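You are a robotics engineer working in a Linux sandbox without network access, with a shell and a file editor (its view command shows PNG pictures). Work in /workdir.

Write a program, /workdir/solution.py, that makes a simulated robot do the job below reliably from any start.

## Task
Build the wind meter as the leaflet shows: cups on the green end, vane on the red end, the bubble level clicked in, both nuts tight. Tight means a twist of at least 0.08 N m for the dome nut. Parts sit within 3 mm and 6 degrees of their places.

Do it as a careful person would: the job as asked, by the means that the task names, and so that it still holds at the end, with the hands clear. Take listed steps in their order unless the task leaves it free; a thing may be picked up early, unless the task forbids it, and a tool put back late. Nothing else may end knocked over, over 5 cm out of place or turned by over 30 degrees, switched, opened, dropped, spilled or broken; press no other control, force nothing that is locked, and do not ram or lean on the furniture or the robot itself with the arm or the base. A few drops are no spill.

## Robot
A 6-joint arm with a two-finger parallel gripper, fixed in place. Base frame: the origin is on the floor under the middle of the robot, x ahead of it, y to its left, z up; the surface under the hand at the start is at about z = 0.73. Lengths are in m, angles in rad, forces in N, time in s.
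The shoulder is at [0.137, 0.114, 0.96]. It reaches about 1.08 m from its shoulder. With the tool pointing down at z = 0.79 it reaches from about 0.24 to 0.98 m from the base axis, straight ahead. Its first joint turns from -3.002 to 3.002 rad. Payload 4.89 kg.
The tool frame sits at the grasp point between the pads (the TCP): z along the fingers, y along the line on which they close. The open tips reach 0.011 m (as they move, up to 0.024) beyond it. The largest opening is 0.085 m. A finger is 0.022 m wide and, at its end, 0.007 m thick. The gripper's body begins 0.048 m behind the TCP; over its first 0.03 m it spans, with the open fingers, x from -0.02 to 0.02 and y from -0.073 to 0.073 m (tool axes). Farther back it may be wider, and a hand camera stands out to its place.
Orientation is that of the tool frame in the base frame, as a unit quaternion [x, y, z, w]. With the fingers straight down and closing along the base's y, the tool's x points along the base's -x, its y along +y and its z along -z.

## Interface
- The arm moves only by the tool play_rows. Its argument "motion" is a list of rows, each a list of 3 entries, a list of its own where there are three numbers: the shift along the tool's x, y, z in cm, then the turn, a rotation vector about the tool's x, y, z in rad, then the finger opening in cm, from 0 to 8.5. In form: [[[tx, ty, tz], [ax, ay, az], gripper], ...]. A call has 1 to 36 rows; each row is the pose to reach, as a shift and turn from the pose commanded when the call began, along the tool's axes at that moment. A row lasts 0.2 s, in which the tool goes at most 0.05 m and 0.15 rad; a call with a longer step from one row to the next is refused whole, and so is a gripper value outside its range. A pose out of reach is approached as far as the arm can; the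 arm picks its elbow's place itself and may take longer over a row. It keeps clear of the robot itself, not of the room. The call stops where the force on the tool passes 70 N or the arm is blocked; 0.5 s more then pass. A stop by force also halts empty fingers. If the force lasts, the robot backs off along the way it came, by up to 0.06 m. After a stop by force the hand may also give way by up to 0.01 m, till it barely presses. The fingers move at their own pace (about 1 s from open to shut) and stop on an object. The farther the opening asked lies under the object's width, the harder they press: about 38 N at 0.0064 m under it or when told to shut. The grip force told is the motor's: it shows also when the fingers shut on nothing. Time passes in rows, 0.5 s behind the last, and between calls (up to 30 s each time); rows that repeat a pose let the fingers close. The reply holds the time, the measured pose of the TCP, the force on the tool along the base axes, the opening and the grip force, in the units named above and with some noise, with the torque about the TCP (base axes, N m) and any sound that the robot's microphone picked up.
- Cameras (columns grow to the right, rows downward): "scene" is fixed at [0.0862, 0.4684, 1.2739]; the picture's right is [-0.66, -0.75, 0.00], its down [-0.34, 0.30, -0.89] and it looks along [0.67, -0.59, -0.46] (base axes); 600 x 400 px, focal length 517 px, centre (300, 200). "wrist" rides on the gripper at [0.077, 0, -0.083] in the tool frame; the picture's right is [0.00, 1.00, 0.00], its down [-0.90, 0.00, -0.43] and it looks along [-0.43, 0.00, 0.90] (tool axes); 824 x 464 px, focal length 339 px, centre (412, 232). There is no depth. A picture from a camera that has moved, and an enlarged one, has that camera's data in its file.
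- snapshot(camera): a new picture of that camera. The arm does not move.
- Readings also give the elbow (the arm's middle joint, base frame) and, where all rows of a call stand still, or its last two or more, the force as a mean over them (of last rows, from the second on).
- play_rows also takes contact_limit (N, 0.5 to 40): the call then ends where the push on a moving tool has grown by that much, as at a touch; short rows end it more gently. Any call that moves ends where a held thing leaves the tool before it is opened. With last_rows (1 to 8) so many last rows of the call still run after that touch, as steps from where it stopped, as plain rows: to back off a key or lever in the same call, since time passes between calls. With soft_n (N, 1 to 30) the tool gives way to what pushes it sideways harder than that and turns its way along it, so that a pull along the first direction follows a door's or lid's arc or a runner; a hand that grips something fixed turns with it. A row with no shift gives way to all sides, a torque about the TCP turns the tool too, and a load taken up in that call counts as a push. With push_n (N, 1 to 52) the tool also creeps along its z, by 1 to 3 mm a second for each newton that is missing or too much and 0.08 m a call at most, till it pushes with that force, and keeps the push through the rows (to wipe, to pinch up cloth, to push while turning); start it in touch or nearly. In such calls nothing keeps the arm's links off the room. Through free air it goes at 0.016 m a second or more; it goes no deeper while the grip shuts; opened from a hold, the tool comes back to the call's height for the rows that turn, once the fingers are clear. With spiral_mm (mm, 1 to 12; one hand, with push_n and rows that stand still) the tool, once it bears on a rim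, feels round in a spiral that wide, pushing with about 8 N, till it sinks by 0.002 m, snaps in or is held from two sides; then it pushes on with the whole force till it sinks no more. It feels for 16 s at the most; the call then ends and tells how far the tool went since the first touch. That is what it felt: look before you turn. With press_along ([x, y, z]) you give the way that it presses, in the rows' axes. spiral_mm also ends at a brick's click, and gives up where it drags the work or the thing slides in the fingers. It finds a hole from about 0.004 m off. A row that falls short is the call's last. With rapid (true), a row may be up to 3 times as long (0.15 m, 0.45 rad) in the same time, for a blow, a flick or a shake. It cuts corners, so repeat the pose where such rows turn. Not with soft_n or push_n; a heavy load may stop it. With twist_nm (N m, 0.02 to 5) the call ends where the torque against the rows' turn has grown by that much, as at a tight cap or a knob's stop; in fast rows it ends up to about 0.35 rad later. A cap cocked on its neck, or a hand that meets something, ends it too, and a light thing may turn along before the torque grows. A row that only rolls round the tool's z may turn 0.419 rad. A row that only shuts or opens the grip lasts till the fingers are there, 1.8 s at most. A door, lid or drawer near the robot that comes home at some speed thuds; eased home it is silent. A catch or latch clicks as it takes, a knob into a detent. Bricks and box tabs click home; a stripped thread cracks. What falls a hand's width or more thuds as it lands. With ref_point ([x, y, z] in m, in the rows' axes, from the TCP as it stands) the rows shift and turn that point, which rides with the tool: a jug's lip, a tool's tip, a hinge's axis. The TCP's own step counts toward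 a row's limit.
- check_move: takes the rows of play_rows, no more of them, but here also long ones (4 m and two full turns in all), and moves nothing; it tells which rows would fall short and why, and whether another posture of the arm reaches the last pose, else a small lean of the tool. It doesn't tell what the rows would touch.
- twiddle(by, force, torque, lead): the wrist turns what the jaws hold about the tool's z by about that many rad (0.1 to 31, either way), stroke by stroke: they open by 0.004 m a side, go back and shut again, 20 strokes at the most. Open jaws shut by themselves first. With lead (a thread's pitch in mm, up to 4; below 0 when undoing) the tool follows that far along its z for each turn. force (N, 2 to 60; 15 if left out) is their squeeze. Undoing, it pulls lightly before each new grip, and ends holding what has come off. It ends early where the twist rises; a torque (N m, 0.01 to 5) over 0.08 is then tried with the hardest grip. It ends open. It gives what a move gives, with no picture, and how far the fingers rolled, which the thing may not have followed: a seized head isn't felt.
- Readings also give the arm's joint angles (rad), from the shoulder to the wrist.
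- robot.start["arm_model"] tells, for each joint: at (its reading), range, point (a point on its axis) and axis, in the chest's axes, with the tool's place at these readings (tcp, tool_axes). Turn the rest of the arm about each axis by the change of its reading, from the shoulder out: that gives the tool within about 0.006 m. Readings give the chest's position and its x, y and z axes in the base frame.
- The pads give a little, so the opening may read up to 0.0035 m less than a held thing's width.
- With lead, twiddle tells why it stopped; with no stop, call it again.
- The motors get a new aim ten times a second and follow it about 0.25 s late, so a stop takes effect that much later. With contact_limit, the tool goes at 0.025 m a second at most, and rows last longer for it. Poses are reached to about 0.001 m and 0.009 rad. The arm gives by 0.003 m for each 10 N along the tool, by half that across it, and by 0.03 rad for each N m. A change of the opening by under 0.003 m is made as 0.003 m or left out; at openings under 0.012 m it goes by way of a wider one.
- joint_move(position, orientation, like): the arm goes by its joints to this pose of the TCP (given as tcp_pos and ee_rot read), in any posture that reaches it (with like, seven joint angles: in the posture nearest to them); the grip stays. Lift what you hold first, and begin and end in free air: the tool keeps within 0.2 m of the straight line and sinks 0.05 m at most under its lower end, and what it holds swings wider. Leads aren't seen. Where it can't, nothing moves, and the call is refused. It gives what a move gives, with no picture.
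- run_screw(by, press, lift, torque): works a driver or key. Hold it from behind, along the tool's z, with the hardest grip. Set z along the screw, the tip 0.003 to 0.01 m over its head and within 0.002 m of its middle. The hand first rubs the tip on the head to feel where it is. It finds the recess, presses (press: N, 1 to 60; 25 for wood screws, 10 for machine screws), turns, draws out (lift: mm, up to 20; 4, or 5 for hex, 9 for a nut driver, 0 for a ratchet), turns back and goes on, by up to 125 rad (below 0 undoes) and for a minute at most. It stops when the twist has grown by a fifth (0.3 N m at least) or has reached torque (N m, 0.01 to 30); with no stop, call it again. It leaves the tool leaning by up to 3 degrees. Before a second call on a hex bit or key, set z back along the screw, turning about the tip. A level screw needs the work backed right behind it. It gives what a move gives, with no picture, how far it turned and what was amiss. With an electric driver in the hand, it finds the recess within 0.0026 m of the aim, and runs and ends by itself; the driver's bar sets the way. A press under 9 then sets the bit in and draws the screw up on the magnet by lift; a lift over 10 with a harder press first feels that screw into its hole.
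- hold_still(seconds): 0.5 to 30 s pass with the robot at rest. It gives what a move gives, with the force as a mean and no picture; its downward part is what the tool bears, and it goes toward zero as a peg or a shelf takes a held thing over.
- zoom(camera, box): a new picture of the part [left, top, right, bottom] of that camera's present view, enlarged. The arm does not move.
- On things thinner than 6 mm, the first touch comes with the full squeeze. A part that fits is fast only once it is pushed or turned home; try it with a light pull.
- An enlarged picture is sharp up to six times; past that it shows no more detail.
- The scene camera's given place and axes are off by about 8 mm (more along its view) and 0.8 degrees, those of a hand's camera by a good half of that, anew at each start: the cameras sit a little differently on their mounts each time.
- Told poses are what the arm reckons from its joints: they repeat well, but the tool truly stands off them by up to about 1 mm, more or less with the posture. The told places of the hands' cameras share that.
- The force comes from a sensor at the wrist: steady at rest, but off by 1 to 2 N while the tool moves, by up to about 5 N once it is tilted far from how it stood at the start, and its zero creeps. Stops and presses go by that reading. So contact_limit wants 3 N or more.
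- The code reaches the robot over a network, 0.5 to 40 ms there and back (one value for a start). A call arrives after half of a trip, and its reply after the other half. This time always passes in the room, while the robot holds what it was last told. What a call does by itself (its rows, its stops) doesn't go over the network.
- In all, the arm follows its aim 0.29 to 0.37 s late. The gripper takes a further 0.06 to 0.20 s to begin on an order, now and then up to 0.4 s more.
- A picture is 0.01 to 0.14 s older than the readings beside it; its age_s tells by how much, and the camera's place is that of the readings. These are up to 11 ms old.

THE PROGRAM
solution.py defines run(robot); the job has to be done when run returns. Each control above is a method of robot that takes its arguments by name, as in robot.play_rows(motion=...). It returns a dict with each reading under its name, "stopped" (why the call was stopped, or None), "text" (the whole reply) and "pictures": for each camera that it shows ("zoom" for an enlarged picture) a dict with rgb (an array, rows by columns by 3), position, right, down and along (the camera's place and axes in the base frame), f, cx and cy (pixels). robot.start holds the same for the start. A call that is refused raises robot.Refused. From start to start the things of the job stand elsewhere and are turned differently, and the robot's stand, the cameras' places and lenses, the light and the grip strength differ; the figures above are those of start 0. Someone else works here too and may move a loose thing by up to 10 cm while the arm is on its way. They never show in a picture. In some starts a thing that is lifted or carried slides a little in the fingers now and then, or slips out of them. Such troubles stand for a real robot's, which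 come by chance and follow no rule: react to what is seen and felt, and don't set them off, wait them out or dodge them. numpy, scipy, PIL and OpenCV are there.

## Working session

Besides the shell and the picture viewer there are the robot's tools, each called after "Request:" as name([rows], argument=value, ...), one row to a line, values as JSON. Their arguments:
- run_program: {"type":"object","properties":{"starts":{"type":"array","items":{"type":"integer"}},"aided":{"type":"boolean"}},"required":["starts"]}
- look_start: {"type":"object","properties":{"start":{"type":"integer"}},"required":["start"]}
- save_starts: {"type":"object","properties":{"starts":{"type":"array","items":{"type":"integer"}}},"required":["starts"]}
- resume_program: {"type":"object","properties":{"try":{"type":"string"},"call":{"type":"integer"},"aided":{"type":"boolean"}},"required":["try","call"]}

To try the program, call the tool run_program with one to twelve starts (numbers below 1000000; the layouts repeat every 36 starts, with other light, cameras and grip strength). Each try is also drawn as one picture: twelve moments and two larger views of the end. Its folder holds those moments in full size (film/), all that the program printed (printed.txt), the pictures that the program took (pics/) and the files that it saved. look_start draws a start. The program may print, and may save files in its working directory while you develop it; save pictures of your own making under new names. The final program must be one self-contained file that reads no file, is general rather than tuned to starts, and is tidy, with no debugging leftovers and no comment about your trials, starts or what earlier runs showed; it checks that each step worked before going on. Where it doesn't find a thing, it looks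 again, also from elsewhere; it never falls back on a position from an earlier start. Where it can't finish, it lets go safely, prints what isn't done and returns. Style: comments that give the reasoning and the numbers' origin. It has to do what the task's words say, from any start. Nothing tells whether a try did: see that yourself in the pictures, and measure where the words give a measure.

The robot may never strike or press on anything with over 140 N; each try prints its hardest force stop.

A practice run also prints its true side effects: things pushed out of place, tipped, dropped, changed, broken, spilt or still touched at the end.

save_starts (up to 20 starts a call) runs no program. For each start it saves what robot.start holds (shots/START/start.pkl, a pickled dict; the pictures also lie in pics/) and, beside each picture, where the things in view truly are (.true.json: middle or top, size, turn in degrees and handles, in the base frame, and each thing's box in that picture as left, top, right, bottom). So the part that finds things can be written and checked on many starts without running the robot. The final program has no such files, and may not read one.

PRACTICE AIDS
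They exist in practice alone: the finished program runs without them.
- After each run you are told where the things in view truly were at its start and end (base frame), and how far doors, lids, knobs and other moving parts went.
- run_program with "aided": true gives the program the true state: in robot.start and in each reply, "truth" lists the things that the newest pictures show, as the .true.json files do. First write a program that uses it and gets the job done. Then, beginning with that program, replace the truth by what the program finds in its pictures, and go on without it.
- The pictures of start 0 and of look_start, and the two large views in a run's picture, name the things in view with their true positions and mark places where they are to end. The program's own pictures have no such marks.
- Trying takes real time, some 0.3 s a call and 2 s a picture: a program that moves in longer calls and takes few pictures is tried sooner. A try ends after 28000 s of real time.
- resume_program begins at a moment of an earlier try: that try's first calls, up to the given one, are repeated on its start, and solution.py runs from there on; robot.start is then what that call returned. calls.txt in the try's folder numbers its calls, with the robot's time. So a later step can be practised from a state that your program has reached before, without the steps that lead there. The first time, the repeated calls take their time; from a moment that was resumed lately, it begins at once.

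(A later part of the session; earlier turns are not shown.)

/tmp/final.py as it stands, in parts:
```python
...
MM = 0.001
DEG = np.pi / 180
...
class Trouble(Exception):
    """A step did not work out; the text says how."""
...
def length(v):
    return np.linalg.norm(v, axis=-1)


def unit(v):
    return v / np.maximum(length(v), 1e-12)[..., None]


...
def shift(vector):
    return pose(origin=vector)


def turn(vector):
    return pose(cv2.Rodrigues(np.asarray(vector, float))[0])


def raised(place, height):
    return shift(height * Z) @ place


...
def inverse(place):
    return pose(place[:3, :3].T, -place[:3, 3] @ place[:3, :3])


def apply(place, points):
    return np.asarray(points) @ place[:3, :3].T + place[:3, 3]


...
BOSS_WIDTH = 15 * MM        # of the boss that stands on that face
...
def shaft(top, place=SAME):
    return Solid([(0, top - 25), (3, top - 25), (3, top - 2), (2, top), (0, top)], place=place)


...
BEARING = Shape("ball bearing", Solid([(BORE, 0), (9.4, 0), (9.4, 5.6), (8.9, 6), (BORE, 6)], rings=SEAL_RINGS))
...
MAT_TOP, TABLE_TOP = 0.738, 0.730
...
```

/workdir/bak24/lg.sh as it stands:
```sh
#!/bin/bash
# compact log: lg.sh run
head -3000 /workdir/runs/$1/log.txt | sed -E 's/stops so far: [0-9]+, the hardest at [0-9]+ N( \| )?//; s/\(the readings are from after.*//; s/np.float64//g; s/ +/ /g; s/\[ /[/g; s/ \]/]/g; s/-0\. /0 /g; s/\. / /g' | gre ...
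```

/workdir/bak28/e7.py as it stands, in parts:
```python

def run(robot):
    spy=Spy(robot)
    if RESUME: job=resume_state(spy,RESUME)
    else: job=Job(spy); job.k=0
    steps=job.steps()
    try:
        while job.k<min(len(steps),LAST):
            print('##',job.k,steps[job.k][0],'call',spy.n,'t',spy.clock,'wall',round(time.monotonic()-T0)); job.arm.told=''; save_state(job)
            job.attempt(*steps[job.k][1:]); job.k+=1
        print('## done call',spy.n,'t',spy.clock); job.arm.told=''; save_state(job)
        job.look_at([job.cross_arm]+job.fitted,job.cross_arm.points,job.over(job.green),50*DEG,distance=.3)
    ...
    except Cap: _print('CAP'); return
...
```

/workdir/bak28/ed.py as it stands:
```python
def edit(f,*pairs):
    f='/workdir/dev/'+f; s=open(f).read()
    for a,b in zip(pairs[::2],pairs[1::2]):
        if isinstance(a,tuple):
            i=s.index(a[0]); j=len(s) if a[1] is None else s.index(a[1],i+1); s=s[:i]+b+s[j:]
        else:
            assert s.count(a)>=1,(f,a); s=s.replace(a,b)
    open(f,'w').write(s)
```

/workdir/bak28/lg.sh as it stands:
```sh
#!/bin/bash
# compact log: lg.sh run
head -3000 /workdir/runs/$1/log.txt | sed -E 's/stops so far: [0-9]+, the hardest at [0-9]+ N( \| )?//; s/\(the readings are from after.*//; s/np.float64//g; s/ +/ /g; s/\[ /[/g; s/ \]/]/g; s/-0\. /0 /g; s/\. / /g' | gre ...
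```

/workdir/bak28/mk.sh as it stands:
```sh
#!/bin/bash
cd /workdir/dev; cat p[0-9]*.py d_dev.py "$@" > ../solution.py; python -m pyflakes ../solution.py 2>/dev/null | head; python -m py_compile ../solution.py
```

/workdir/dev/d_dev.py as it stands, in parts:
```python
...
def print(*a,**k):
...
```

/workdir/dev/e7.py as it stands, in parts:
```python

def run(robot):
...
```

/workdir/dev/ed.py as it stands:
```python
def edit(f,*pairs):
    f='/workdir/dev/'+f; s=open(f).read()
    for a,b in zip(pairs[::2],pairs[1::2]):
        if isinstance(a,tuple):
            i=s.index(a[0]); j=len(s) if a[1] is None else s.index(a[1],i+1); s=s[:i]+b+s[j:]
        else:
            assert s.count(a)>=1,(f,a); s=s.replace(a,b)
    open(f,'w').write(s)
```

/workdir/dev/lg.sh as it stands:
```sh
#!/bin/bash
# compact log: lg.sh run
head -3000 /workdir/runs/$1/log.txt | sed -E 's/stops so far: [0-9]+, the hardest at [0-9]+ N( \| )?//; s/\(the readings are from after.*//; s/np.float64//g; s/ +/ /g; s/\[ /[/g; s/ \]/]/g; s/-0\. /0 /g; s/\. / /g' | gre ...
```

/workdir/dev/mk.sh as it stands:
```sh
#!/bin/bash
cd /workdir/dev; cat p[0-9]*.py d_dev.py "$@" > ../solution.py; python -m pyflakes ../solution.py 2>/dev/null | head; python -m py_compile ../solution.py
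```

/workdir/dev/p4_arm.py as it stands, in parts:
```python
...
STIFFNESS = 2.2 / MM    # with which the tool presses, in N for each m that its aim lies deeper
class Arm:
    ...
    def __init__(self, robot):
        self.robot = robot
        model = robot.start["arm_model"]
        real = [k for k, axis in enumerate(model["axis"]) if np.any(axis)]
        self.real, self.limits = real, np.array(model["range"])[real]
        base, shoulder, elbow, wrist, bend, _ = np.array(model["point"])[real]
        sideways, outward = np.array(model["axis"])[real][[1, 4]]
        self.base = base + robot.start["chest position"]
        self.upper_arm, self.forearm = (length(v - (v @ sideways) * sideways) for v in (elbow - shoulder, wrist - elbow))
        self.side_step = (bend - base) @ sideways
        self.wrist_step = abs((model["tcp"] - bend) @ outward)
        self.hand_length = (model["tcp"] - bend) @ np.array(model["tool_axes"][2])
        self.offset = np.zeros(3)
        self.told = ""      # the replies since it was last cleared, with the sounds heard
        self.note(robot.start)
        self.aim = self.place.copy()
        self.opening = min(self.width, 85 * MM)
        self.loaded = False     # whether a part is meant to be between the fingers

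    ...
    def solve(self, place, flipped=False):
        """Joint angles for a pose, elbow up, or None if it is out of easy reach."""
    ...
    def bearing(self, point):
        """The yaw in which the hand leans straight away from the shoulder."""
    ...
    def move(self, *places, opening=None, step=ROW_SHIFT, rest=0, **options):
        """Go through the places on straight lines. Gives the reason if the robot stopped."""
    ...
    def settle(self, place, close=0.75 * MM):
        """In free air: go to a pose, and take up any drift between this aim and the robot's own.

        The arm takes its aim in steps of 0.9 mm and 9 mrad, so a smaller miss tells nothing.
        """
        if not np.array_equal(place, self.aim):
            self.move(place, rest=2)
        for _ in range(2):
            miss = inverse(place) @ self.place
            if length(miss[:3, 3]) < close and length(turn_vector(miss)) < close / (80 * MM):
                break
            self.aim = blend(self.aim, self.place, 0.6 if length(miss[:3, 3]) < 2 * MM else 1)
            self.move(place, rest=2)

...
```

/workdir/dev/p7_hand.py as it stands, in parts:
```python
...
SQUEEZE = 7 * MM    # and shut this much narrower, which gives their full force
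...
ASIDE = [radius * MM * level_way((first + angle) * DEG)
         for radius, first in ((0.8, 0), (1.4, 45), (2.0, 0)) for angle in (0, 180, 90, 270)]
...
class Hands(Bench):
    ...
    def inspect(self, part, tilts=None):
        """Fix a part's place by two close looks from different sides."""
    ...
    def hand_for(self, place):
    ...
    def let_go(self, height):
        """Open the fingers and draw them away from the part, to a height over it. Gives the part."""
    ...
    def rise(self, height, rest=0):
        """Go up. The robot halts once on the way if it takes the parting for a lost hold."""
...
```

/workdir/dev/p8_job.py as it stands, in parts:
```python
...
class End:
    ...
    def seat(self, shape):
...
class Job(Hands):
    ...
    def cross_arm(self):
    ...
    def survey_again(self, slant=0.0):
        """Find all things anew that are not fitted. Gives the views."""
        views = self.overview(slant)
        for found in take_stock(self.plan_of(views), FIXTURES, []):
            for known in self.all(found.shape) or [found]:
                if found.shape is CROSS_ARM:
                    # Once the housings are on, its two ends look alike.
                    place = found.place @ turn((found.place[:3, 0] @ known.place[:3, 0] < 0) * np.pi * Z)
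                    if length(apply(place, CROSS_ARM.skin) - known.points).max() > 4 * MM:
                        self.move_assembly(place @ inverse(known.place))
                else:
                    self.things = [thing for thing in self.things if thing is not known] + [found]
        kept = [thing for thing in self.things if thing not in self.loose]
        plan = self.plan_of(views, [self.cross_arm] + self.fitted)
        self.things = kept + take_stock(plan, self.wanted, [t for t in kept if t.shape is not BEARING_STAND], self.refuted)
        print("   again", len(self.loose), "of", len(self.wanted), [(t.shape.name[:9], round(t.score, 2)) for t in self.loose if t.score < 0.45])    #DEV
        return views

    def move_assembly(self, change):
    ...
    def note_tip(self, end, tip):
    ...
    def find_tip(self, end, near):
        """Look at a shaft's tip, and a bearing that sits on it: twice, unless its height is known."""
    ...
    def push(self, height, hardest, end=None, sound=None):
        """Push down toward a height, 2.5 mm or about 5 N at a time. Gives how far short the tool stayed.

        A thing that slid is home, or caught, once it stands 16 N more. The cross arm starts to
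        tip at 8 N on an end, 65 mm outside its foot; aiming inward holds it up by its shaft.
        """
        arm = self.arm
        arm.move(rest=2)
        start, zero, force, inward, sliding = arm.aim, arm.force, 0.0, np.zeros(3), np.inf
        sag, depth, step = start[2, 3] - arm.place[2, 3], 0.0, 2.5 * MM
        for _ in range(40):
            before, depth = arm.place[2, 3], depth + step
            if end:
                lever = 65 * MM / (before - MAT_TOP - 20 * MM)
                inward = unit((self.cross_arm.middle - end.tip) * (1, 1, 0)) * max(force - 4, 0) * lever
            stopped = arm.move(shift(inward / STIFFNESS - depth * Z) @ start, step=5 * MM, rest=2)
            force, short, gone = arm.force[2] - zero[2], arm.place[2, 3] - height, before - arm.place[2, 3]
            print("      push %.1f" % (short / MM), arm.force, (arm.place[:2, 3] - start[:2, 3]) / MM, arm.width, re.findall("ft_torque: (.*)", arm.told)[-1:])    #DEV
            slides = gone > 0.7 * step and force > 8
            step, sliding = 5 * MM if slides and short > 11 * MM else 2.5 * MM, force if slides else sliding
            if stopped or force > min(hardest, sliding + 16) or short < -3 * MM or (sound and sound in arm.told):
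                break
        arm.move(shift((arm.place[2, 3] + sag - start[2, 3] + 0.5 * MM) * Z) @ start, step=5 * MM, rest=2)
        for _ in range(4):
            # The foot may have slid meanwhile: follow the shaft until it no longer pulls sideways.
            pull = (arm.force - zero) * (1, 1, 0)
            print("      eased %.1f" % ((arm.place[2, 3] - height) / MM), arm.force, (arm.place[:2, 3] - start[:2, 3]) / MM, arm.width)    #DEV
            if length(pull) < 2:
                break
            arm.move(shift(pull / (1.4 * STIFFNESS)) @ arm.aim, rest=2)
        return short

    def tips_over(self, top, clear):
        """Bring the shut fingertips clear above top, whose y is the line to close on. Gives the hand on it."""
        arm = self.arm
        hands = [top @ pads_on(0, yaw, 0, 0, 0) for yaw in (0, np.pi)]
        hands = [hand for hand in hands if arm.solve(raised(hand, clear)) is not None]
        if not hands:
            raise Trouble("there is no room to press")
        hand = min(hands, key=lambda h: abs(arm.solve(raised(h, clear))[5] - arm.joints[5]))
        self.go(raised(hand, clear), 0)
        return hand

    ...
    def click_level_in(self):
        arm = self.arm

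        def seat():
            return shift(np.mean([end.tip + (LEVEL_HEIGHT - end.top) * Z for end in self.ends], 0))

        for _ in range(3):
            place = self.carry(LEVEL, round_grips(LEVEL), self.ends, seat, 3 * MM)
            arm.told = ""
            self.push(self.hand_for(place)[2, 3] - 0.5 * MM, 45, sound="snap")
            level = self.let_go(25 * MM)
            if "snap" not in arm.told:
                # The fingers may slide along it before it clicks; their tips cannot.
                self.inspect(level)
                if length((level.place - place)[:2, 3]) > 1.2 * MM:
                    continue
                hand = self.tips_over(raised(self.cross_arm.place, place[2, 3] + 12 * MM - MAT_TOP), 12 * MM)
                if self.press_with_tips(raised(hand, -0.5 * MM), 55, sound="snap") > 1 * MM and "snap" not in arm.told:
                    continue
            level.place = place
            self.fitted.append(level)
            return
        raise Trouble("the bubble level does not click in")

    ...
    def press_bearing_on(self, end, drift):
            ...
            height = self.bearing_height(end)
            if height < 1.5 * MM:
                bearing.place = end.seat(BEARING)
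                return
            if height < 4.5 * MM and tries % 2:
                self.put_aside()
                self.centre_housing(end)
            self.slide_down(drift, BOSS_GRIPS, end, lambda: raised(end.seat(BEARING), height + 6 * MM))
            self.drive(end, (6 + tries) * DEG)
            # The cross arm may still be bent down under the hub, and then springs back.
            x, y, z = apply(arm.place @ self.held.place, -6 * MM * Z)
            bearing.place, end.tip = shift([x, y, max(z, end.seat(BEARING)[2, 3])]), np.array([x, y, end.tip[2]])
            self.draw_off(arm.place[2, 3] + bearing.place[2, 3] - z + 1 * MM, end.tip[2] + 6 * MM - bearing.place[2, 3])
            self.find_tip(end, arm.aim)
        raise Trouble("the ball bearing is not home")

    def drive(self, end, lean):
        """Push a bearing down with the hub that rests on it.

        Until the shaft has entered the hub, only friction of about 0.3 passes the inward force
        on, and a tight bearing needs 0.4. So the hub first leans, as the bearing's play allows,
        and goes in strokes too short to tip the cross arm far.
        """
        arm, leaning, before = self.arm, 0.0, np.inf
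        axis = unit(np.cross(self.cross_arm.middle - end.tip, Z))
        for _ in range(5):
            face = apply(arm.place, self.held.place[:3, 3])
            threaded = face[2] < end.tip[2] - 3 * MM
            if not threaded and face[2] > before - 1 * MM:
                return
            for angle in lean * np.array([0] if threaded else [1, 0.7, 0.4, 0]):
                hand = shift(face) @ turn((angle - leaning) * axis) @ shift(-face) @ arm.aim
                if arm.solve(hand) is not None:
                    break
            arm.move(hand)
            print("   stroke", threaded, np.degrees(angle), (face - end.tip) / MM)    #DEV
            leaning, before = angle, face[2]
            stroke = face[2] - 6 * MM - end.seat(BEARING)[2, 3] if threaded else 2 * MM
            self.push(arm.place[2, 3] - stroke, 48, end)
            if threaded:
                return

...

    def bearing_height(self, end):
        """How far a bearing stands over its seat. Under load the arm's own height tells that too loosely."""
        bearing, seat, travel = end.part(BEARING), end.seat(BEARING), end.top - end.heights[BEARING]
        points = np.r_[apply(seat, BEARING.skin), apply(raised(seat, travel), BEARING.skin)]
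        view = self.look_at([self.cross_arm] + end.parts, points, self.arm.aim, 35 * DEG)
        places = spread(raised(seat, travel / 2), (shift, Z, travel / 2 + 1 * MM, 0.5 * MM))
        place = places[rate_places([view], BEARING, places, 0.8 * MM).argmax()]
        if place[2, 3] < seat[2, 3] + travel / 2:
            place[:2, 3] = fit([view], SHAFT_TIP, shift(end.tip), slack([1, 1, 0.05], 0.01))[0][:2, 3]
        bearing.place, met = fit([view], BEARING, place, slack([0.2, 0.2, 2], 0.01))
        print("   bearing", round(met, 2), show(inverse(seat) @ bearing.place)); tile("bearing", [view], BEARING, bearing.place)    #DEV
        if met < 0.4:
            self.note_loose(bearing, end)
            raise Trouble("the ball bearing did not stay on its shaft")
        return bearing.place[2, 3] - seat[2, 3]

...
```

```bash
cd /workdir/dev && python - <<'E'
from ed import edit
edit('p4_arm.py',
'''        self.aim = self.place.copy()
        self.opening = min(''','''        self.aim = self.place.copy()
        self.zero = self.force      # what the force read when the tool last stood in free air
        self.opening = min(''',
'''            self.move(place, rest=2)

    def grip(''','''            self.move(place, rest=2)
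        self.zero = self.force

    def grip(''')
edit('p8_job.py',
('''        arm = self.arm
        arm.move(rest=2)
        start, zero, force''','''    def tips_over('''),
'''        arm = self.arm
        arm.move(rest=2)
        start, first, force, sliding = arm.aim, arm.place[:3, 3], 0.0, np.inf
        inward = unit((self.cross_arm.middle - end.tip) * (1, 1, 0)) if end else np.zeros(3)
        depth, step, tipped = 0.0, 2.5 * MM, 0.0
        for _ in range(40):
            before, depth = arm.place[2, 3], depth + step
            lever = 65 * MM / (before - MAT_TOP - 20 * MM)
            tipped += max((first - arm.place[:3, 3]) @ inward - 1.2 * MM, 0)
            aside = (max(force - 4, 0) * lever / STIFFNESS + min(tipped, 4 * MM)) * inward
            stopped = arm.move(shift(aside - depth * Z) @ start, step=5 * MM, rest=2)
            force, short, gone = arm.force[2] - arm.zero[2], arm.place[2, 3] - height, before - arm.place[2, 3]
            print("      push %.1f" % (short / MM), arm.force - arm.zero, (arm.place[:3, 3] - first) @ inward / MM, arm.width, re.findall("ft_torque: (.*)", arm.told)[-1:])    #DEV
            slides = gone > 0.7 * step and force > 8
            step, sliding = 5 * MM if slides and short > 11 * MM else 2.5 * MM, force if slides else sliding
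            if stopped or force > min(hardest, sliding + 16) or short < -3 * MM or (sound and sound in arm.told):
                break
        self.ease(raised(start, arm.place[2, 3] - first[2] + 0.5 * MM))
        return short

    def ease(self, aim):
        """Take the load off: rise while the cross arm springs back, then follow it if its foot has slid."""
        arm = self.arm
        for _ in range(7):
            arm.move(aim, step=5 * MM, rest=2)
            load = arm.force - arm.zero
            print("      eased", load, arm.place[:3, 3] / MM, arm.width)    #DEV
            if load[2] > 2.5:
                aim = raised(aim, (load[2] - 1) / STIFFNESS)
            elif length(load[:2]) > 2:
                aim = shift(load * (1, 1, 0) / (1.4 * STIFFNESS)) @ aim
            else:
                return

''',
('''            self.drive(end, (6 + tries) * DEG)''','''            self.find_tip(end, arm.aim)
        raise Trouble("the ball bearing is not home")'''),
'''            self.drive(end)
            bearing.place = shift(apply(arm.place @ self.held.place, -6 * MM * Z))
            end.tip = np.r_[bearing.place[:2, 3], end.tip[2]]
            self.draw_off(end.tip[2] + 6 * MM - bearing.place[2, 3])
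''',
('''    def drive(self, end, lean):''','''    def bearing_height('''),
'''    def drive(self, end):
        """Push a bearing down with the hub that rests on it.

        Until the shaft has entered the hub, only friction of about 0.3 passes the inward force
        on, and a tight bearing needs up to 0.5. So the hub first leans: by the 6 degrees of the
        bearing's play, more if that gains little. The strokes are too short to tip the cross arm far.
        """
        arm, lean, leaning, before = self.arm, 6 * DEG, 0.0, np.inf
        axis = unit(np.cross(self.cross_arm.middle - end.tip, Z))
        for _ in range(8):
            face = apply(arm.place, self.held.place[:3, 3])
            threaded = face[2] < end.tip[2] - 3 * MM
            if face[2] > before - 2 * MM:
                lean = min(lean + 3 * DEG, 12 * DEG)
            for angle in lean * np.array([0] if threaded else [1, 0.7, 0.4, 0]):
                hand = shift(face) @ turn((angle - leaning) * axis) @ shift(-face) @ arm.aim
                if arm.solve(hand) is not None:
                    break
            arm.move(hand)
            print("   stroke", threaded, np.degrees(angle), (face - end.tip) / MM)    #DEV
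            leaning, before = angle, face[2]
            stroke = face[2] - 6 * MM - end.seat(BEARING)[2, 3] if threaded else 2 * MM
            self.push(arm.place[2, 3] - stroke, 48, end)
            if threaded:
                return
        self.ease(shift(face) @ turn(-leaning * axis) @ shift(-face) @ arm.aim)

    def draw_off(self, height):
        """Lift the held hub off its shaft.

        The push leaves it strained between the pads, so it would bind, and 3 N would lift the
        cross arm with it. Letting go for a moment sets it square.
        """
        arm, low, count = self.arm, raised(self.arm.aim, 0.5 * MM), int(height / (6 * MM)) + 1
        for aside in [np.zeros(3)] + ASIDE[:4]:
            arm.move(low, step=2 * MM)
            arm.loaded = False
            arm.move(shift(aside) @ low, opening=BOSS_WIDTH + 5 * MM, rest=4)
            arm.grip(BOSS_WIDTH - SQUEEZE)
            arm.loaded = True
            for _ in range(count):
                self.rise(height / count, rest=2)
                print("      drawn", arm.force - arm.zero, arm.width)    #DEV
                if arm.force[2] < arm.zero[2] - 2.5:
                    break
            else:
                return
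        arm.move(raised(low, height), step=2 * MM)

''',
('''            self.push(self.hand_for(place)[2, 3] - 0.5 * MM, 45, sound="snap")''','''                hand = self.tips_over(raised(self.cross_arm'''),
'''            self.push(self.hand_for(place)[2, 3] + 1.5 * MM, 45, sound="snap")
            level = self.let_go(25 * MM)
            if "snap" not in arm.told:
                # The fingers may slide along it before it clicks; their tips cannot.
                level.place = raised(place, 1.5 * MM)
                self.inspect(level)
                if length((level.place - place)[:2, 3]) > 3 * MM:
                    continue
''',
'''                        self.move_assembly(place @ inverse(known.place))
''','''                        self.move_assembly(place @ inverse(known.place))
                    for end in self.ends:
                        miss = (apply(place, end.offset[:3, 3]) - end.tip) * (1, 1, 0)
                        if length(miss) > 5 * MM:
                            self.note_tip(end, end.tip + miss)
''')
E
sed -n '/def push/,/def tips_over/p' p8_job.py | head -12; sed -n '/def click_level_in/,/def slide_on/p' p8_job.py; ./lg.sh 029_start1 170 | sed -n '/^## 8/,/^## 9/p' | cut -c1-120 | sed -n '45,130p'
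```

```text
    def push(self, height, hardest, end=None, sound=None):
        """Push down toward a height, 2.5 mm or about 5 N at a time. Gives how far short the tool stayed.

        A thing that slid is home, or caught, once it stands 16 N more. The cross arm starts to
        tip at 8 N on an end, 65 mm outside its foot; aiming inward holds it up by its shaft.
        """
        arm = self.arm
        arm.move(rest=2)
        start, first, force, sliding = arm.aim, arm.place[:3, 3], 0.0, np.inf
        inward = unit((self.cross_arm.middle - end.tip) * (1, 1, 0)) if end else np.zeros(3)
        depth, step, tipped = 0.0, 2.5 * MM, 0.0
        for _ in range(40):
    def click_level_in(self):
        arm = self.arm

        def seat():
            return shift(np.mean([end.tip + (LEVEL_HEIGHT - end.top) * Z for end in self.ends], 0))

        for _ in range(3):
            place = self.carry(LEVEL, round_grips(LEVEL), self.ends, seat, 3 * MM)
            arm.told = ""
            self.push(self.hand_for(place)[2, 3] + 1.5 * MM, 45, sound="snap")
            level = self.let_go(25 * MM)
            if "snap" not in arm.told:
                # The fingers may slide along it before it clicks; their tips cannot.
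                level.place = raised(place, 1.5 * MM)
                self.inspect(level)
                if length((level.place - place)[:2, 3]) > 3 * MM:
                    continue
                hand = self.tips_over(raised(self.cross_arm.place, place[2, 3] + 12 * MM - MAT_TOP), 12 * MM)
                if self.press_with_tips(raised(hand, -0.5 * MM), 55, sound="snap") > 1 * MM and "snap" not in arm.told:
                    continue
            level.place = place
            self.fitted.append(level)
            return
        raise Trouble("the bubble level does not click in")

    def slide_on(self, shape, end):
 push 0.2 [0.75 -4.47 16.15] [1.43 -2.55] 0.0141 ['[-0.15, 0.17, 0.03]']
 push -0.8 [0.3 -7.03 20.15] [1.53 -2.95] 0.0141 ['[-0.32, 0.21, 0.03]']
 push -1.6 [0.42 -9.39 22.68] [1.33 -3.85] 0.0141 ['[-0.4, 0.19, 0.03]']
 push -2.4 [-0.05 -11.2 26.3] [1.83 -3.45] 0.0141 ['[-0.4, 0.23, 0.01]']
 push -2.9 [-0.09 -14.19 30.11] [1.73 -4.45] 0.0141 ['[-0.51, 0.17, 0.01]']
 push -3.4 [-0.37 -17.64 33.52] [1.83 -4.75] 0.0141 ['[-0.63, 0.24, 0.06]']
 eased -0.5 [1.27 -2.55 11.76] [1.13 -1.35] 0.0141
 eased -0.7 [0.97 -2.24 11.7] [1.33 -1.75] 0.0141
 eased -1.0 [1.3 -1.15 10.13] [0.83 -2.15] 0.0141
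 stroke True 0.0 [1.03 -2.34 -4.77]
 push 25.6 [0.81 -2.39 14.41] [1.56 -1.59] 0.0141 ['[-0.07, 0.12, 0.02]']
 push 24.3 [1.01 -4.27 17.14] [1.46 -2.69] 0.0141 ['[-0.2, 0.21, 0.01]']
 push 24.0 [1.32 -7.09 19.83] [1.66 -2.79] 0.0141 ['[-0.29, 0.26, 0.01]']
 push 23.5 [1.18 -8.92 22.33] [1.96 -3.39] 0.0141 ['[-0.37, 0.15, 0.01]']
 push 22.5 [0.58 -10.85 24.74] [1.86 -3.99] 0.0141 ['[-0.55, 0.1, 0.01]']
 push 21.5 [0.31 -13.39 28.51] [2.36 -4.69] 0.0141 ['[-0.65, 0.18, -0.01]']
 push 21.0 [-1.02 -15.76 31.1] [2.66 -4.89] 0.0141 ['[-0.72, 0.22, 0.01]']
 push 20.2 [-0.76 -17.87 34.2] [2.46 -5.29] 0.0141 ['[-0.88, 0.22, 0.0]']
 push 19.2 [-0.45 -20.57 37.12] [2.36 -5.79] 0.0141 ['[-0.93, 0.24, 0.0]']
 push 18.2 [-1.28 -22.19 39.28] [2.46 -5.99] 0.0141 ['[-0.98, 0.2, 0.0]']
 push 17.2 [-1.35 -25.18 41.46] [2.26 -6.49] 0.0141 ['[-0.99, 0.22, 0.0]']
 push 16.3 [-1.89 -26.78 43.66] [2.66 -7.09] 0.0141 ['[-0.99, 0.24, -0.01]']
 push 15.2 [-1.31 -29.06 47.06] [2.56 -7.59] 0.0141 ['[-1.01, 0.26, -0.01]']
 push 14.7 [-1.5 -31.57 50.24] [2.66 -7.69] 0.0141 ['[-1.16, 0.26, -0.01]']
 push 14.1 [-3.17 -33.54 52.94] [3.16 -7.99] 0.0141 ['[-1.21, 0.24, 0.02]']
 push 13.0 [-1.91 -36.52 55.9] [3.56 -8.59] 0.0141 ['[-1.41, 0.27, 0.01]']
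 push 11.0 [-0.47 -36.27 56.98] [4.26 -6.99] 0.0135 ['[-0.96, 0.13, 0.06]']
 [366 play_rows] stopped in row 3: the force on the tool passed its limit at 72 N 
 push 11.8 [0.6 1.4 4.7] [5.46 -5.69] 0.0141 ['[0.22, 0.13, 0.03]']
 eased 13.4 [4.25 -6.56 14.69] [2.16 -3.99] 0.0141
 eased 12.8 [0.84 -4.51 13.8] [2.46 -5.19] 0.0141
 eased 11.6 [0.76 -3.39 12.77] [2.46 -6.49] 0.0141
 eased 11.0 [1.07 -2.61 10.96] [1.86 -7.09] 0.0141
 drawn [0.6 4.99 1.24] 5.22 0.0141
 drawn [1.8 5.17 1.24] 8.5 0.0141
 drawn [1.55 4.59 0.98] 8.74 0.0141
 drawn [1.71 4.21 1.53] 8.2 0.0141
 drawn [1.08 5.07 1.29] 7.41 0.0141
 tip 0.96 [811.7 -146.9 851.9] moved [-1.78 4.97 0.02]
 bearing 0.66 [0.1 0.2 23 0 0 -0.]
 tip 0.92 [811.9 -146.7 851.9] moved [0.21 0.21 -0.01]
 in hand 0.64 [0 0 -0.2 0 0.1 -0.] 0.66 [0 0 -0.3 0 0.3 -0.] 14.1
 [404 play_rows] stopped in row 9: CONTACT
 lowered [0.1 0 -0.4 0 0.1 -0.] [0.7 0.2 1.1]
 stroke True 0.0 [0.12 -0.02 -8.63]
 push 22.5 [0.02 0.69 4.37] [0.22 -0.06] 0.0141 ['[-0.09, 0.09, 0.04]']
 push 21.3 [-0.76 -0.06 7.82] [0.42 -0.66] 0.0141 ['[-0.11, 0.07, 0.03]']
 push 21.3 [-0.42 -0.9 11.78] [0.42 -0.66] 0.0141 ['[-0.09, 0.06, 0.02]']
 push 21.0 [-1.36 -2.87 15.21] [0.52 -0.56] 0.0141 ['[-0.19, 0.12, 0.04]']
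 push 20.1 [-0.98 -5.23 19.18] [0.52 -0.56] 0.0141 ['[-0.37, 0.16, 0.01]']
 push 19.8 [-0.04 -6.07 21.37] [0.62 -0.66] 0.0141 ['[-0.29, 0.17, 0.04]']
 push 19.1 [-1.54 -9.11 25.51] [1.42 -1.16] 0.0141 ['[-0.36, 0.23, 0.03]']
 push 18.9 [-1.22 -10.9 28.53] [1.62 -1.16] 0.0141 ['[-0.32, 0.22, 0.05]']
 push 18.3 [-0.72 -13.23 32.53] [1.62 -1.56] 0.0141 ['[-0.47, 0.24, 0.04]']
 push 15.5 [-0.57 -12.97 30.97] [1.62 -0.16] 0.0141 ['[-0.3, 0.23, 0.04]']
 push 11.0 [-0.43 -12.95 32.18] [1.52 -0.26] 0.0141 ['[-0.27, 0.17, 0.04]']
 push 9.2 [-0.65 -13.57 33.93] [1.92 -0.56] 0.0141 ['[-0.21, 0.21, 0.04]']
 push 5.5 [-0.97 -13.35 32.09] [1.92 0.74] 0.0141 ['[-0.14, 0.22, 0.05]']
 push 4.4 [-0.56 -14.16 33.67] [2.12 0.14] 0.0141 ['[-0.14, 0.25, 0.05]']
 push 2.9 [0.02 -15.4 36.3] [2.12 -0.16] 0.0141 ['[-0.14, 0.16, 0.04]']
 push -1.2 [-0.7 -15.15 33.51] [2.32 1.44] 0.0141 ['[-0.17, 0.1, 0.04]']
 push -2.0 [-1.97 -14.85 37.26] [2.32 0.64] 0.0141 ['[0.01, 0.12, 0.06]']
 push -2.2 [-0.36 -16.92 41.31] [2.22 0.64] 0.0141 ['[0.05, 0.12, 0.04]']
 push -2.2 [-1.72 -19.16 45.23] [2.32 0.84] 0.0141 ['[0.03, 0.17, 0.07]']
 push -2.4 [-1.65 -21.51 49.84] [2.42 0.74] 0.0141 ['[0.03, 0.18, 0.07]']
 eased -0.9 [3.85 0.57 1.66] [1.12 1.04] 0.0141
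 eased -0.9 [0.23 1.9 3.] [1.52 0.64] 0.0141
 drawn [0.62 -0.25 0.1] 0.11 0.0141
 drawn [0.9 -0.34 -0.02] 0.11 0.0141
 drawn [0.77 0.1 -0.12] 0.11 0.0141
 drawn [0.56 -0.04 -0.67] 0.11 0.0141
 drawn [1.14 0.38 -0.16] 0.11 0.0141
 drawn [0.67 0.59 0.02] 0.11 0.0141
 drawn [0.57 0.51 -0.4] 0.11 0.0141
 drawn [0.58 0.15 -0.2] 0.11 0.0141
 tip 0.99 [812.9 -145.5 851.9] moved [-0.51 0.54 0.02]
 bearing 0.77 [-0.1 0 0.6 0 0 0.]
## 9 put the cup hub on call 443 t 720.5 wall 1525
```

```bash
cd /workdir/dev && for r in 029_start1 029_start16; do echo $r; ./lg.sh $r 170 | grep -v "CONTACT" | grep  'Trouble\|^##\|lay\|^ nut\|sits\|hunt\|SLID\|rub\|^ lowered.*\] \[.*1[01]\.\|off north' | cut -c1-130 | awk '/^##/{printf "%s ", $0; next}{print ""; print}' | sed -E 's/## ([0-9]+) [^#]* call ([0-9]+) t [0-9.]+ wall ([0-9]+)/#\1:\2:\3/g' | grep -v '^$'; done
```

```text
029_start1
#0:0:0 #1:29:217 #2:29:217 
 [59 play_rows] heard: snap
#3:62:261 #4:88:296 #5:108:317 
Trouble: the tall housing is not where it was
#6:145:397 #7:167:422 #8:266:663 
 [366 play_rows] stopped in row 3: the force on the tool passed its limit at 72 N 
#9:443:1525 
 rub -0.1 [0.1 -1.4 4.2]
 rub -0.1 [0.4 -0.6 4.1]
 rub -1.9 [1.2 -0.8 0.]
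#10:457:1563 #11:477:1587 
 sits [0.7 -0.7 0.9 0 5.7 3.7]
#12:508:1641 
 SLID
 rub -1.9 [0.1 -0.1 0.1]
 sits [0.4 -0.5 0.9 0 4 2.1]
#13:552:1741 
 sits [0.4 0 1.1 0 3.2 0.5]
#14:595:1829 
 sits [0.7 0.8 0.1 0 5.8 -2.5]
#15:620:1872 
 sits [0.3 0.4 0.4 0 2.8 2.1]
#16:644:1910 
 off north 31.0
 off north 0.6
#17:659:1938 
 off north -4.9
 off north 0.3
#18:674:1973 
 nut touch [-0.3 0.2 7 0.1 -0.2 0.]
 nut 0.81 37.6 the twist at the wrist rose to the torque asked for [0.2 0.1 0.8 0 0 0.]
#19:700:2357 
 nut touch [-0.1 0 6.5 0 0 -0.3]
 nut 0.78 37.5 the twist at the wrist rose to the torque asked for [-0.2 -0.2 1.1 0 0 -0.]
## done call 726 t 1575.5 
029_start16
#0:0:0 #1:29:219 #2:29:219 
 [58 play_rows] heard: snap
#3:61:269 
Trouble: the fingers missed the speed sensor
 lay nearer speed sensor [745 33.4 737.8 0 0 0.] [631.5 4 738 -58.1 0 0.] [730.9 33.5 764 180 40 180.]
 SLID
#4:122:397 
 rub -1.6 [-0.8 -0.2 0.6]
#5:146:425 
 rub -1.9 [-0.1 0.3 -1.2]
#6:170:457 #7:192:483 #8:290:756 #9:401:1122 
 rub -2.0 [0.1 0.4 -0.5]
 rub -1.9 [0.3 -0.1 -0.4]
#10:415:1153 
 rub -2.2 [0.8 -0.8 -0.5]
#11:438:1197 
 sits [1.4 -0.7 0.6 0 5.8 4.6]
#12:464:1249 
 sits [0.5 -0.3 0.9 0 3.7 2.1]
#13:496:1307 
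 sits [0.5 0.2 1.1 0 3.2 -0.4]
#14:538:1396 
 sits [0.1 -0.2 -0.1 0 5.1 -0.4]
#15:563:1447 
 sits [-0.2 0 0.9 0 2.9 4.9]
#16:588:1489 
 off north -59.3
 off north 0.4
#17:603:1516 
 off north 1.9
#18:607:1522 
 nut touch [0.1 0 6.6 0.4 -0.2 -0.3]
 nut 0.78 37.4 the twist at the wrist rose to the torque asked for [0.2 -0.1 1.1 0 0 -0.]
#19:635:1817 
 nut touch [0.6 -0.5 7.3 0.1 0.1 0.]
 nut 0.77 37.6 the twist at the wrist rose to the torque asked for [0.4 0 1.5 0 0 0.]
## done call 661 t 1466.7 
```

```bash
cd /workdir/dev && ./mk.sh e7.py; timeout 400 python t15.py 4 2>&1 | tail -5
```

```text
   turned -75.0 0.042 [0 0 0] None []
   lay nearer wind cup [878.52 288.46 741.32 143.7   -7.47 127.24] [671.73 -16.62 742.78 165.79 -12.66  90.  ] [ 834.37  328.12  766.5  -164.01   -3.   -160.56]
   turned -135.0 0.042 [0 0 0] None []
   turned 29.87362008568142 0.042 [0 0 0] None []
== calls 649 pics 154 t 833 cpu 42
```

Request:
run_program(starts=[7,4,10,9])

```text
start 7: the program ran to its end; ended at 1236 s after 588 calls; force stops 0; side effects: none; picture: runs/030_start7/film.png
truly, at the start (base frame, m): cross arm on its foot middle [0.818, -0.075, 0.806], turned -90.0 degrees; speed sensor middle [0.653, -0.069, 0.742], turned -109.0 degrees; tall housing middle [0.907, -0.169, 0.763], turned 113.0 degrees; ball bearing middle [0.703, 0.105, 0.752], turned -90.0 degrees; cup hub middle [0.936, 0.038, 0.749], turned 107.0 degrees; wind cup middle [1.013, 0.206, 0.736], turned 99.0 degrees; wind cup middle [0.849, 0.192, 0.749], turned -66.0 degrees; wind cup middle [0.719, 0.163, 0.744], turned 1.0 degrees; direction sensor middle [0.958, -0.104, 0.742], turned -131.0 degrees; short housing middle [0.651, 0.009, 0.752], turned -2.0 degrees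; ball bearing middle [0.703, -0.255, 0.752], turned -90.0 degrees; vane hub middle [0.948, -0.283, 0.749], turned 85.0 degrees; vane tail middle [0.805, -0.34, 0.783], turned -90.0 degrees; vane pointer middle [0.88, -0.317, 0.761], turned -90.0 degrees; dome nut middle [0.709, 0.319, 0.747], turned -23.0 degrees; dome nut middle [0.639, -0.33, 0.747], turned -171.0 degrees
truly, at the end (base frame, m): cross arm on its foot middle [0.814, -0.074, 0.806], turned -92.0 degrees; tall housing middle [0.818, 0.041, 0.815], turned 142.0 degrees; ball bearing middle [0.818, 0.041, 0.84], turned -91.0 degrees; cup hub middle [0.811, -0.189, 0.832], turned 88.0 degrees; wind cup middle [1.013, 0.206, 0.736], turned 99.0 degrees; wind cup middle [0.849, 0.191, 0.749], turned -67.0 degrees; wind cup middle [0.719, 0.164, 0.744], turned 1.0 degrees; short housing middle [0.811, -0.188, 0.804], turned -19.0 degrees; vane hub middle [0.675, -0.076, 0.749], turned 69.0 degrees; vane tail middle [0.806, -0.34, 0.783], turned -90.0 degrees; vane pointer middle [0.88, -0.317, 0.761], turned -90.0 degrees; dome nut middle [0.709, 0.319, 0.747], turned -23.0 degrees; dome nut middle [0.639, -0.33, 0.747], turned -171.0 degrees; bubble level middle [0.814, -0.074, 0.796], turned 153.0 degrees; left bearing peg middle [0.703, 0.105, 0.745], turned -90.0 degrees; green kit board middle [0.798, -0.075, 0.734], turned -90.0 degrees
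GAVE UP 8 the ball bearing is not where it was

start 4: the program ran to its end; ended at 1474 s after 678 calls; force stops 0; side effects: none; picture: runs/030_start4/film.png
truly, at the start (base frame, m): cross arm on its foot middle [0.768, 0.025, 0.806], turned -90.0 degrees; speed sensor middle [0.58, 0.377, 0.742], turned -127.0 degrees; tall housing middle [0.579, 0.118, 0.763], turned -153.0 degrees; ball bearing middle [0.653, 0.205, 0.752], turned -90.0 degrees; cup hub middle [0.891, 0.046, 0.749], turned 78.0 degrees; wind cup middle [0.9, 0.258, 0.744], turned -80.0 degrees; wind cup middle [0.848, 0.31, 0.748], turned 144.0 degrees; wind cup middle [0.613, 0.235, 0.744], turned 104.0 degrees; direction sensor middle [0.583, -0.025, 0.742], turned -161.0 degrees; short housing middle [0.719, -0.352, 0.752], turned 9.0 degrees; ball bearing middle [0.653, -0.155, 0.752], turned -90.0 degrees; vane hub middle [0.631, -0.278, 0.749], turned 88.0 degrees; vane tail middle [0.756, -0.24, 0.783], turned -90.0 degrees; vane pointer middle [0.831, -0.217, 0.761], turned -90.0 degrees; dome nut middle [0.637, 0.379, 0.747], turned -77.0 degrees; dome nut middle [0.589, -0.203, 0.747], turned 163.0 degrees
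truly, at the end (base frame, m): cross arm on its foot middle [0.764, 0.029, 0.806], turned -90.0 degrees; tall housing middle [0.764, 0.143, 0.815], turned -139.0 degrees; cup hub middle [0.763, 0.143, 0.854], turned -90.0 degrees; wind cup middle [0.81, 0.163, 0.86], turned 30.0 degrees; wind cup middle [0.724, 0.174, 0.86], turned 150.0 degrees; wind cup middle [0.757, 0.094, 0.86], turned -90.0 degrees; short housing middle [0.764, -0.087, 0.804], turned 54.0 degrees; vane hub middle [0.764, -0.086, 0.832], turned -91.0 degrees; vane tail middle [0.765, -0.022, 0.856], turned 89.0 degrees; vane pointer middle [0.762, -0.127, 0.835], turned -91.0 degrees; dome nut middle [0.764, 0.144, 0.875], turned -88.0 degrees; dome nut middle [0.764, -0.086, 0.853], turned 130.0 degrees; bubble level middle [0.764, 0.029, 0.796], turned -64.0 degrees; left bearing peg middle [0.653, 0.206, 0.745], turned -90.0 degrees; green kit board middle [0.748, 0.026, 0.734], turned -90.0 degrees; right bearing peg middle [0.653, -0.154, 0.745], turned -90.0 degrees

start 10: the program ran to its end; ended at 1653 s after 755 calls; force stops 0; side effects: none; picture: runs/030_start10/film.png
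truly, at the start (base frame, m): cross arm on its foot middle [0.868, -0.025, 0.806], turned -90.0 degrees; speed sensor middle [0.702, -0.257, 0.742], turned 53.0 degrees; tall housing middle [0.695, 0.181, 0.763], turned -15.0 degrees; ball bearing middle [0.753, 0.155, 0.752], turned -90.0 degrees; cup hub middle [0.75, 0.338, 0.749], turned 20.0 degrees; wind cup middle [1.025, 0.291, 0.742], turned 142.0 degrees; wind cup middle [0.949, 0.265, 0.746], turned 89.0 degrees; wind cup middle [0.838, 0.226, 0.764], turned 90.0 degrees; short housing middle [0.999, -0.155, 0.752], turned -62.0 degrees; ball bearing middle [0.753, -0.205, 0.752], turned -90.0 degrees; vane hub middle [0.936, -0.361, 0.749], turned 111.0 degrees; vane tail middle [0.856, -0.29, 0.783], turned -90.0 degrees; vane pointer middle [0.931, -0.267, 0.761], turned -90.0 degrees; dome nut middle [0.817, 0.14, 0.747], turned -67.0 degrees; dome nut middle [0.796, -0.36, 0.747], turned 148.0 degrees; bubble level middle [0.697, 0.105, 0.744], turned -86.0 degrees
truly, at the end (base frame, m): cross arm on its foot middle [0.865, -0.019, 0.806], turned -92.0 degrees; tall housing middle [0.87, 0.096, 0.815], turned -17.0 degrees; cup hub middle [0.869, 0.096, 0.854], turned -92.0 degrees; wind cup middle [0.83, 0.128, 0.86], turned 148.0 degrees; wind cup middle [0.916, 0.114, 0.86], turned 28.0 degrees; wind cup middle [0.861, 0.047, 0.86], turned -92.0 degrees; short housing middle [0.862, -0.134, 0.804], turned -49.0 degrees; vane hub middle [0.861, -0.134, 0.832], turned -90.0 degrees; vane tail middle [0.863, -0.069, 0.857], turned 90.0 degrees; vane pointer middle [0.861, -0.174, 0.835], turned -90.0 degrees; dome nut middle [0.861, -0.134, 0.853], turned -43.0 degrees; dome nut middle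 [0.869, 0.096, 0.875], turned -162.0 degrees; bubble level middle [0.865, -0.019, 0.796], turned -102.0 degrees; left bearing peg middle [0.753, 0.156, 0.745], turned -90.0 degrees; right bearing peg middle [0.753, -0.204, 0.745], turned -90.0 degrees

start 9: the program ran to its end; ended at 1884 s after 934 calls; force stops 0; side effects: wd vane nut on the floor; picture: runs/030_start9/film.png
truly, at the start (base frame, m): cross arm on its foot middle [0.379, -0.638, 0.806], turned -136.0 degrees; speed sensor middle [0.22, -0.615, 0.742], turned 72.0 degrees; tall housing middle [0.432, -0.778, 0.763], turned -54.0 degrees; ball bearing middle [0.428, -0.43, 0.752], turned -136.0 degrees; cup hub middle [0.516, -0.371, 0.749], turned -69.0 degrees; wind cup middle [0.652, -0.484, 0.746], turned 158.0 degrees; wind cup middle [0.582, -0.486, 0.764], turned 44.0 degrees; wind cup middle [0.539, -0.441, 0.764], turned 44.0 degrees; direction sensor middle [0.553, -0.673, 0.742], turned 158.0 degrees; short housing middle [0.478, -0.727, 0.752], turned 77.0 degrees; ball bearing middle [0.17, -0.68, 0.752], turned -136.0 degrees; vane hub middle [0.358, -0.806, 0.749], turned -128.0 degrees; vane tail middle [0.18, -0.813, 0.783], turned -136.0 degrees; vane pointer middle [0.249, -0.851, 0.761], turned -136.0 degrees; dome nut middle [0.333, -0.416, 0.747], turned 51.0 degrees; dome nut middle [0.236, -0.547, 0.747], turned 90.0 degrees
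truly, at the end (base frame, m): cross arm on its foot middle [0.38, -0.635, 0.806], turned -135.0 degrees; tall housing middle [0.461, -0.554, 0.815], turned -35.0 degrees; cup hub middle [0.461, -0.553, 0.854], turned 104.0 degrees; wind cup middle [0.507, -0.574, 0.86], turned -16.0 degrees; wind cup middle [0.456, -0.503, 0.86], turned 104.0 degrees; wind cup middle [0.421, -0.583, 0.861], turned -136.0 degrees; short housing middle [0.298, -0.716, 0.804], turned 78.0 degrees; vane hub middle [0.298, -0.716, 0.832], turned -136.0 degrees; vane tail middle [0.345, -0.671, 0.856], turned 44.0 degrees; vane pointer middle [0.269, -0.744, 0.835], turned -136.0 degrees; dome nut middle [0.461, -0.554, 0.875], turned 70.0 degrees; bubble level middle [0.38, -0.635, 0.796], turned -71.0 degrees; right bearing peg middle [0.17, -0.68, 0.745], turned -136.0 degrees; green kit board middle [0.365, -0.623, 0.734], turned -136.0 degrees; left bearing peg middle [0.428, -0.43, 0.745], turned -136.0 degrees
GAVE UP 19 there is no place to look at the dome nut from
```

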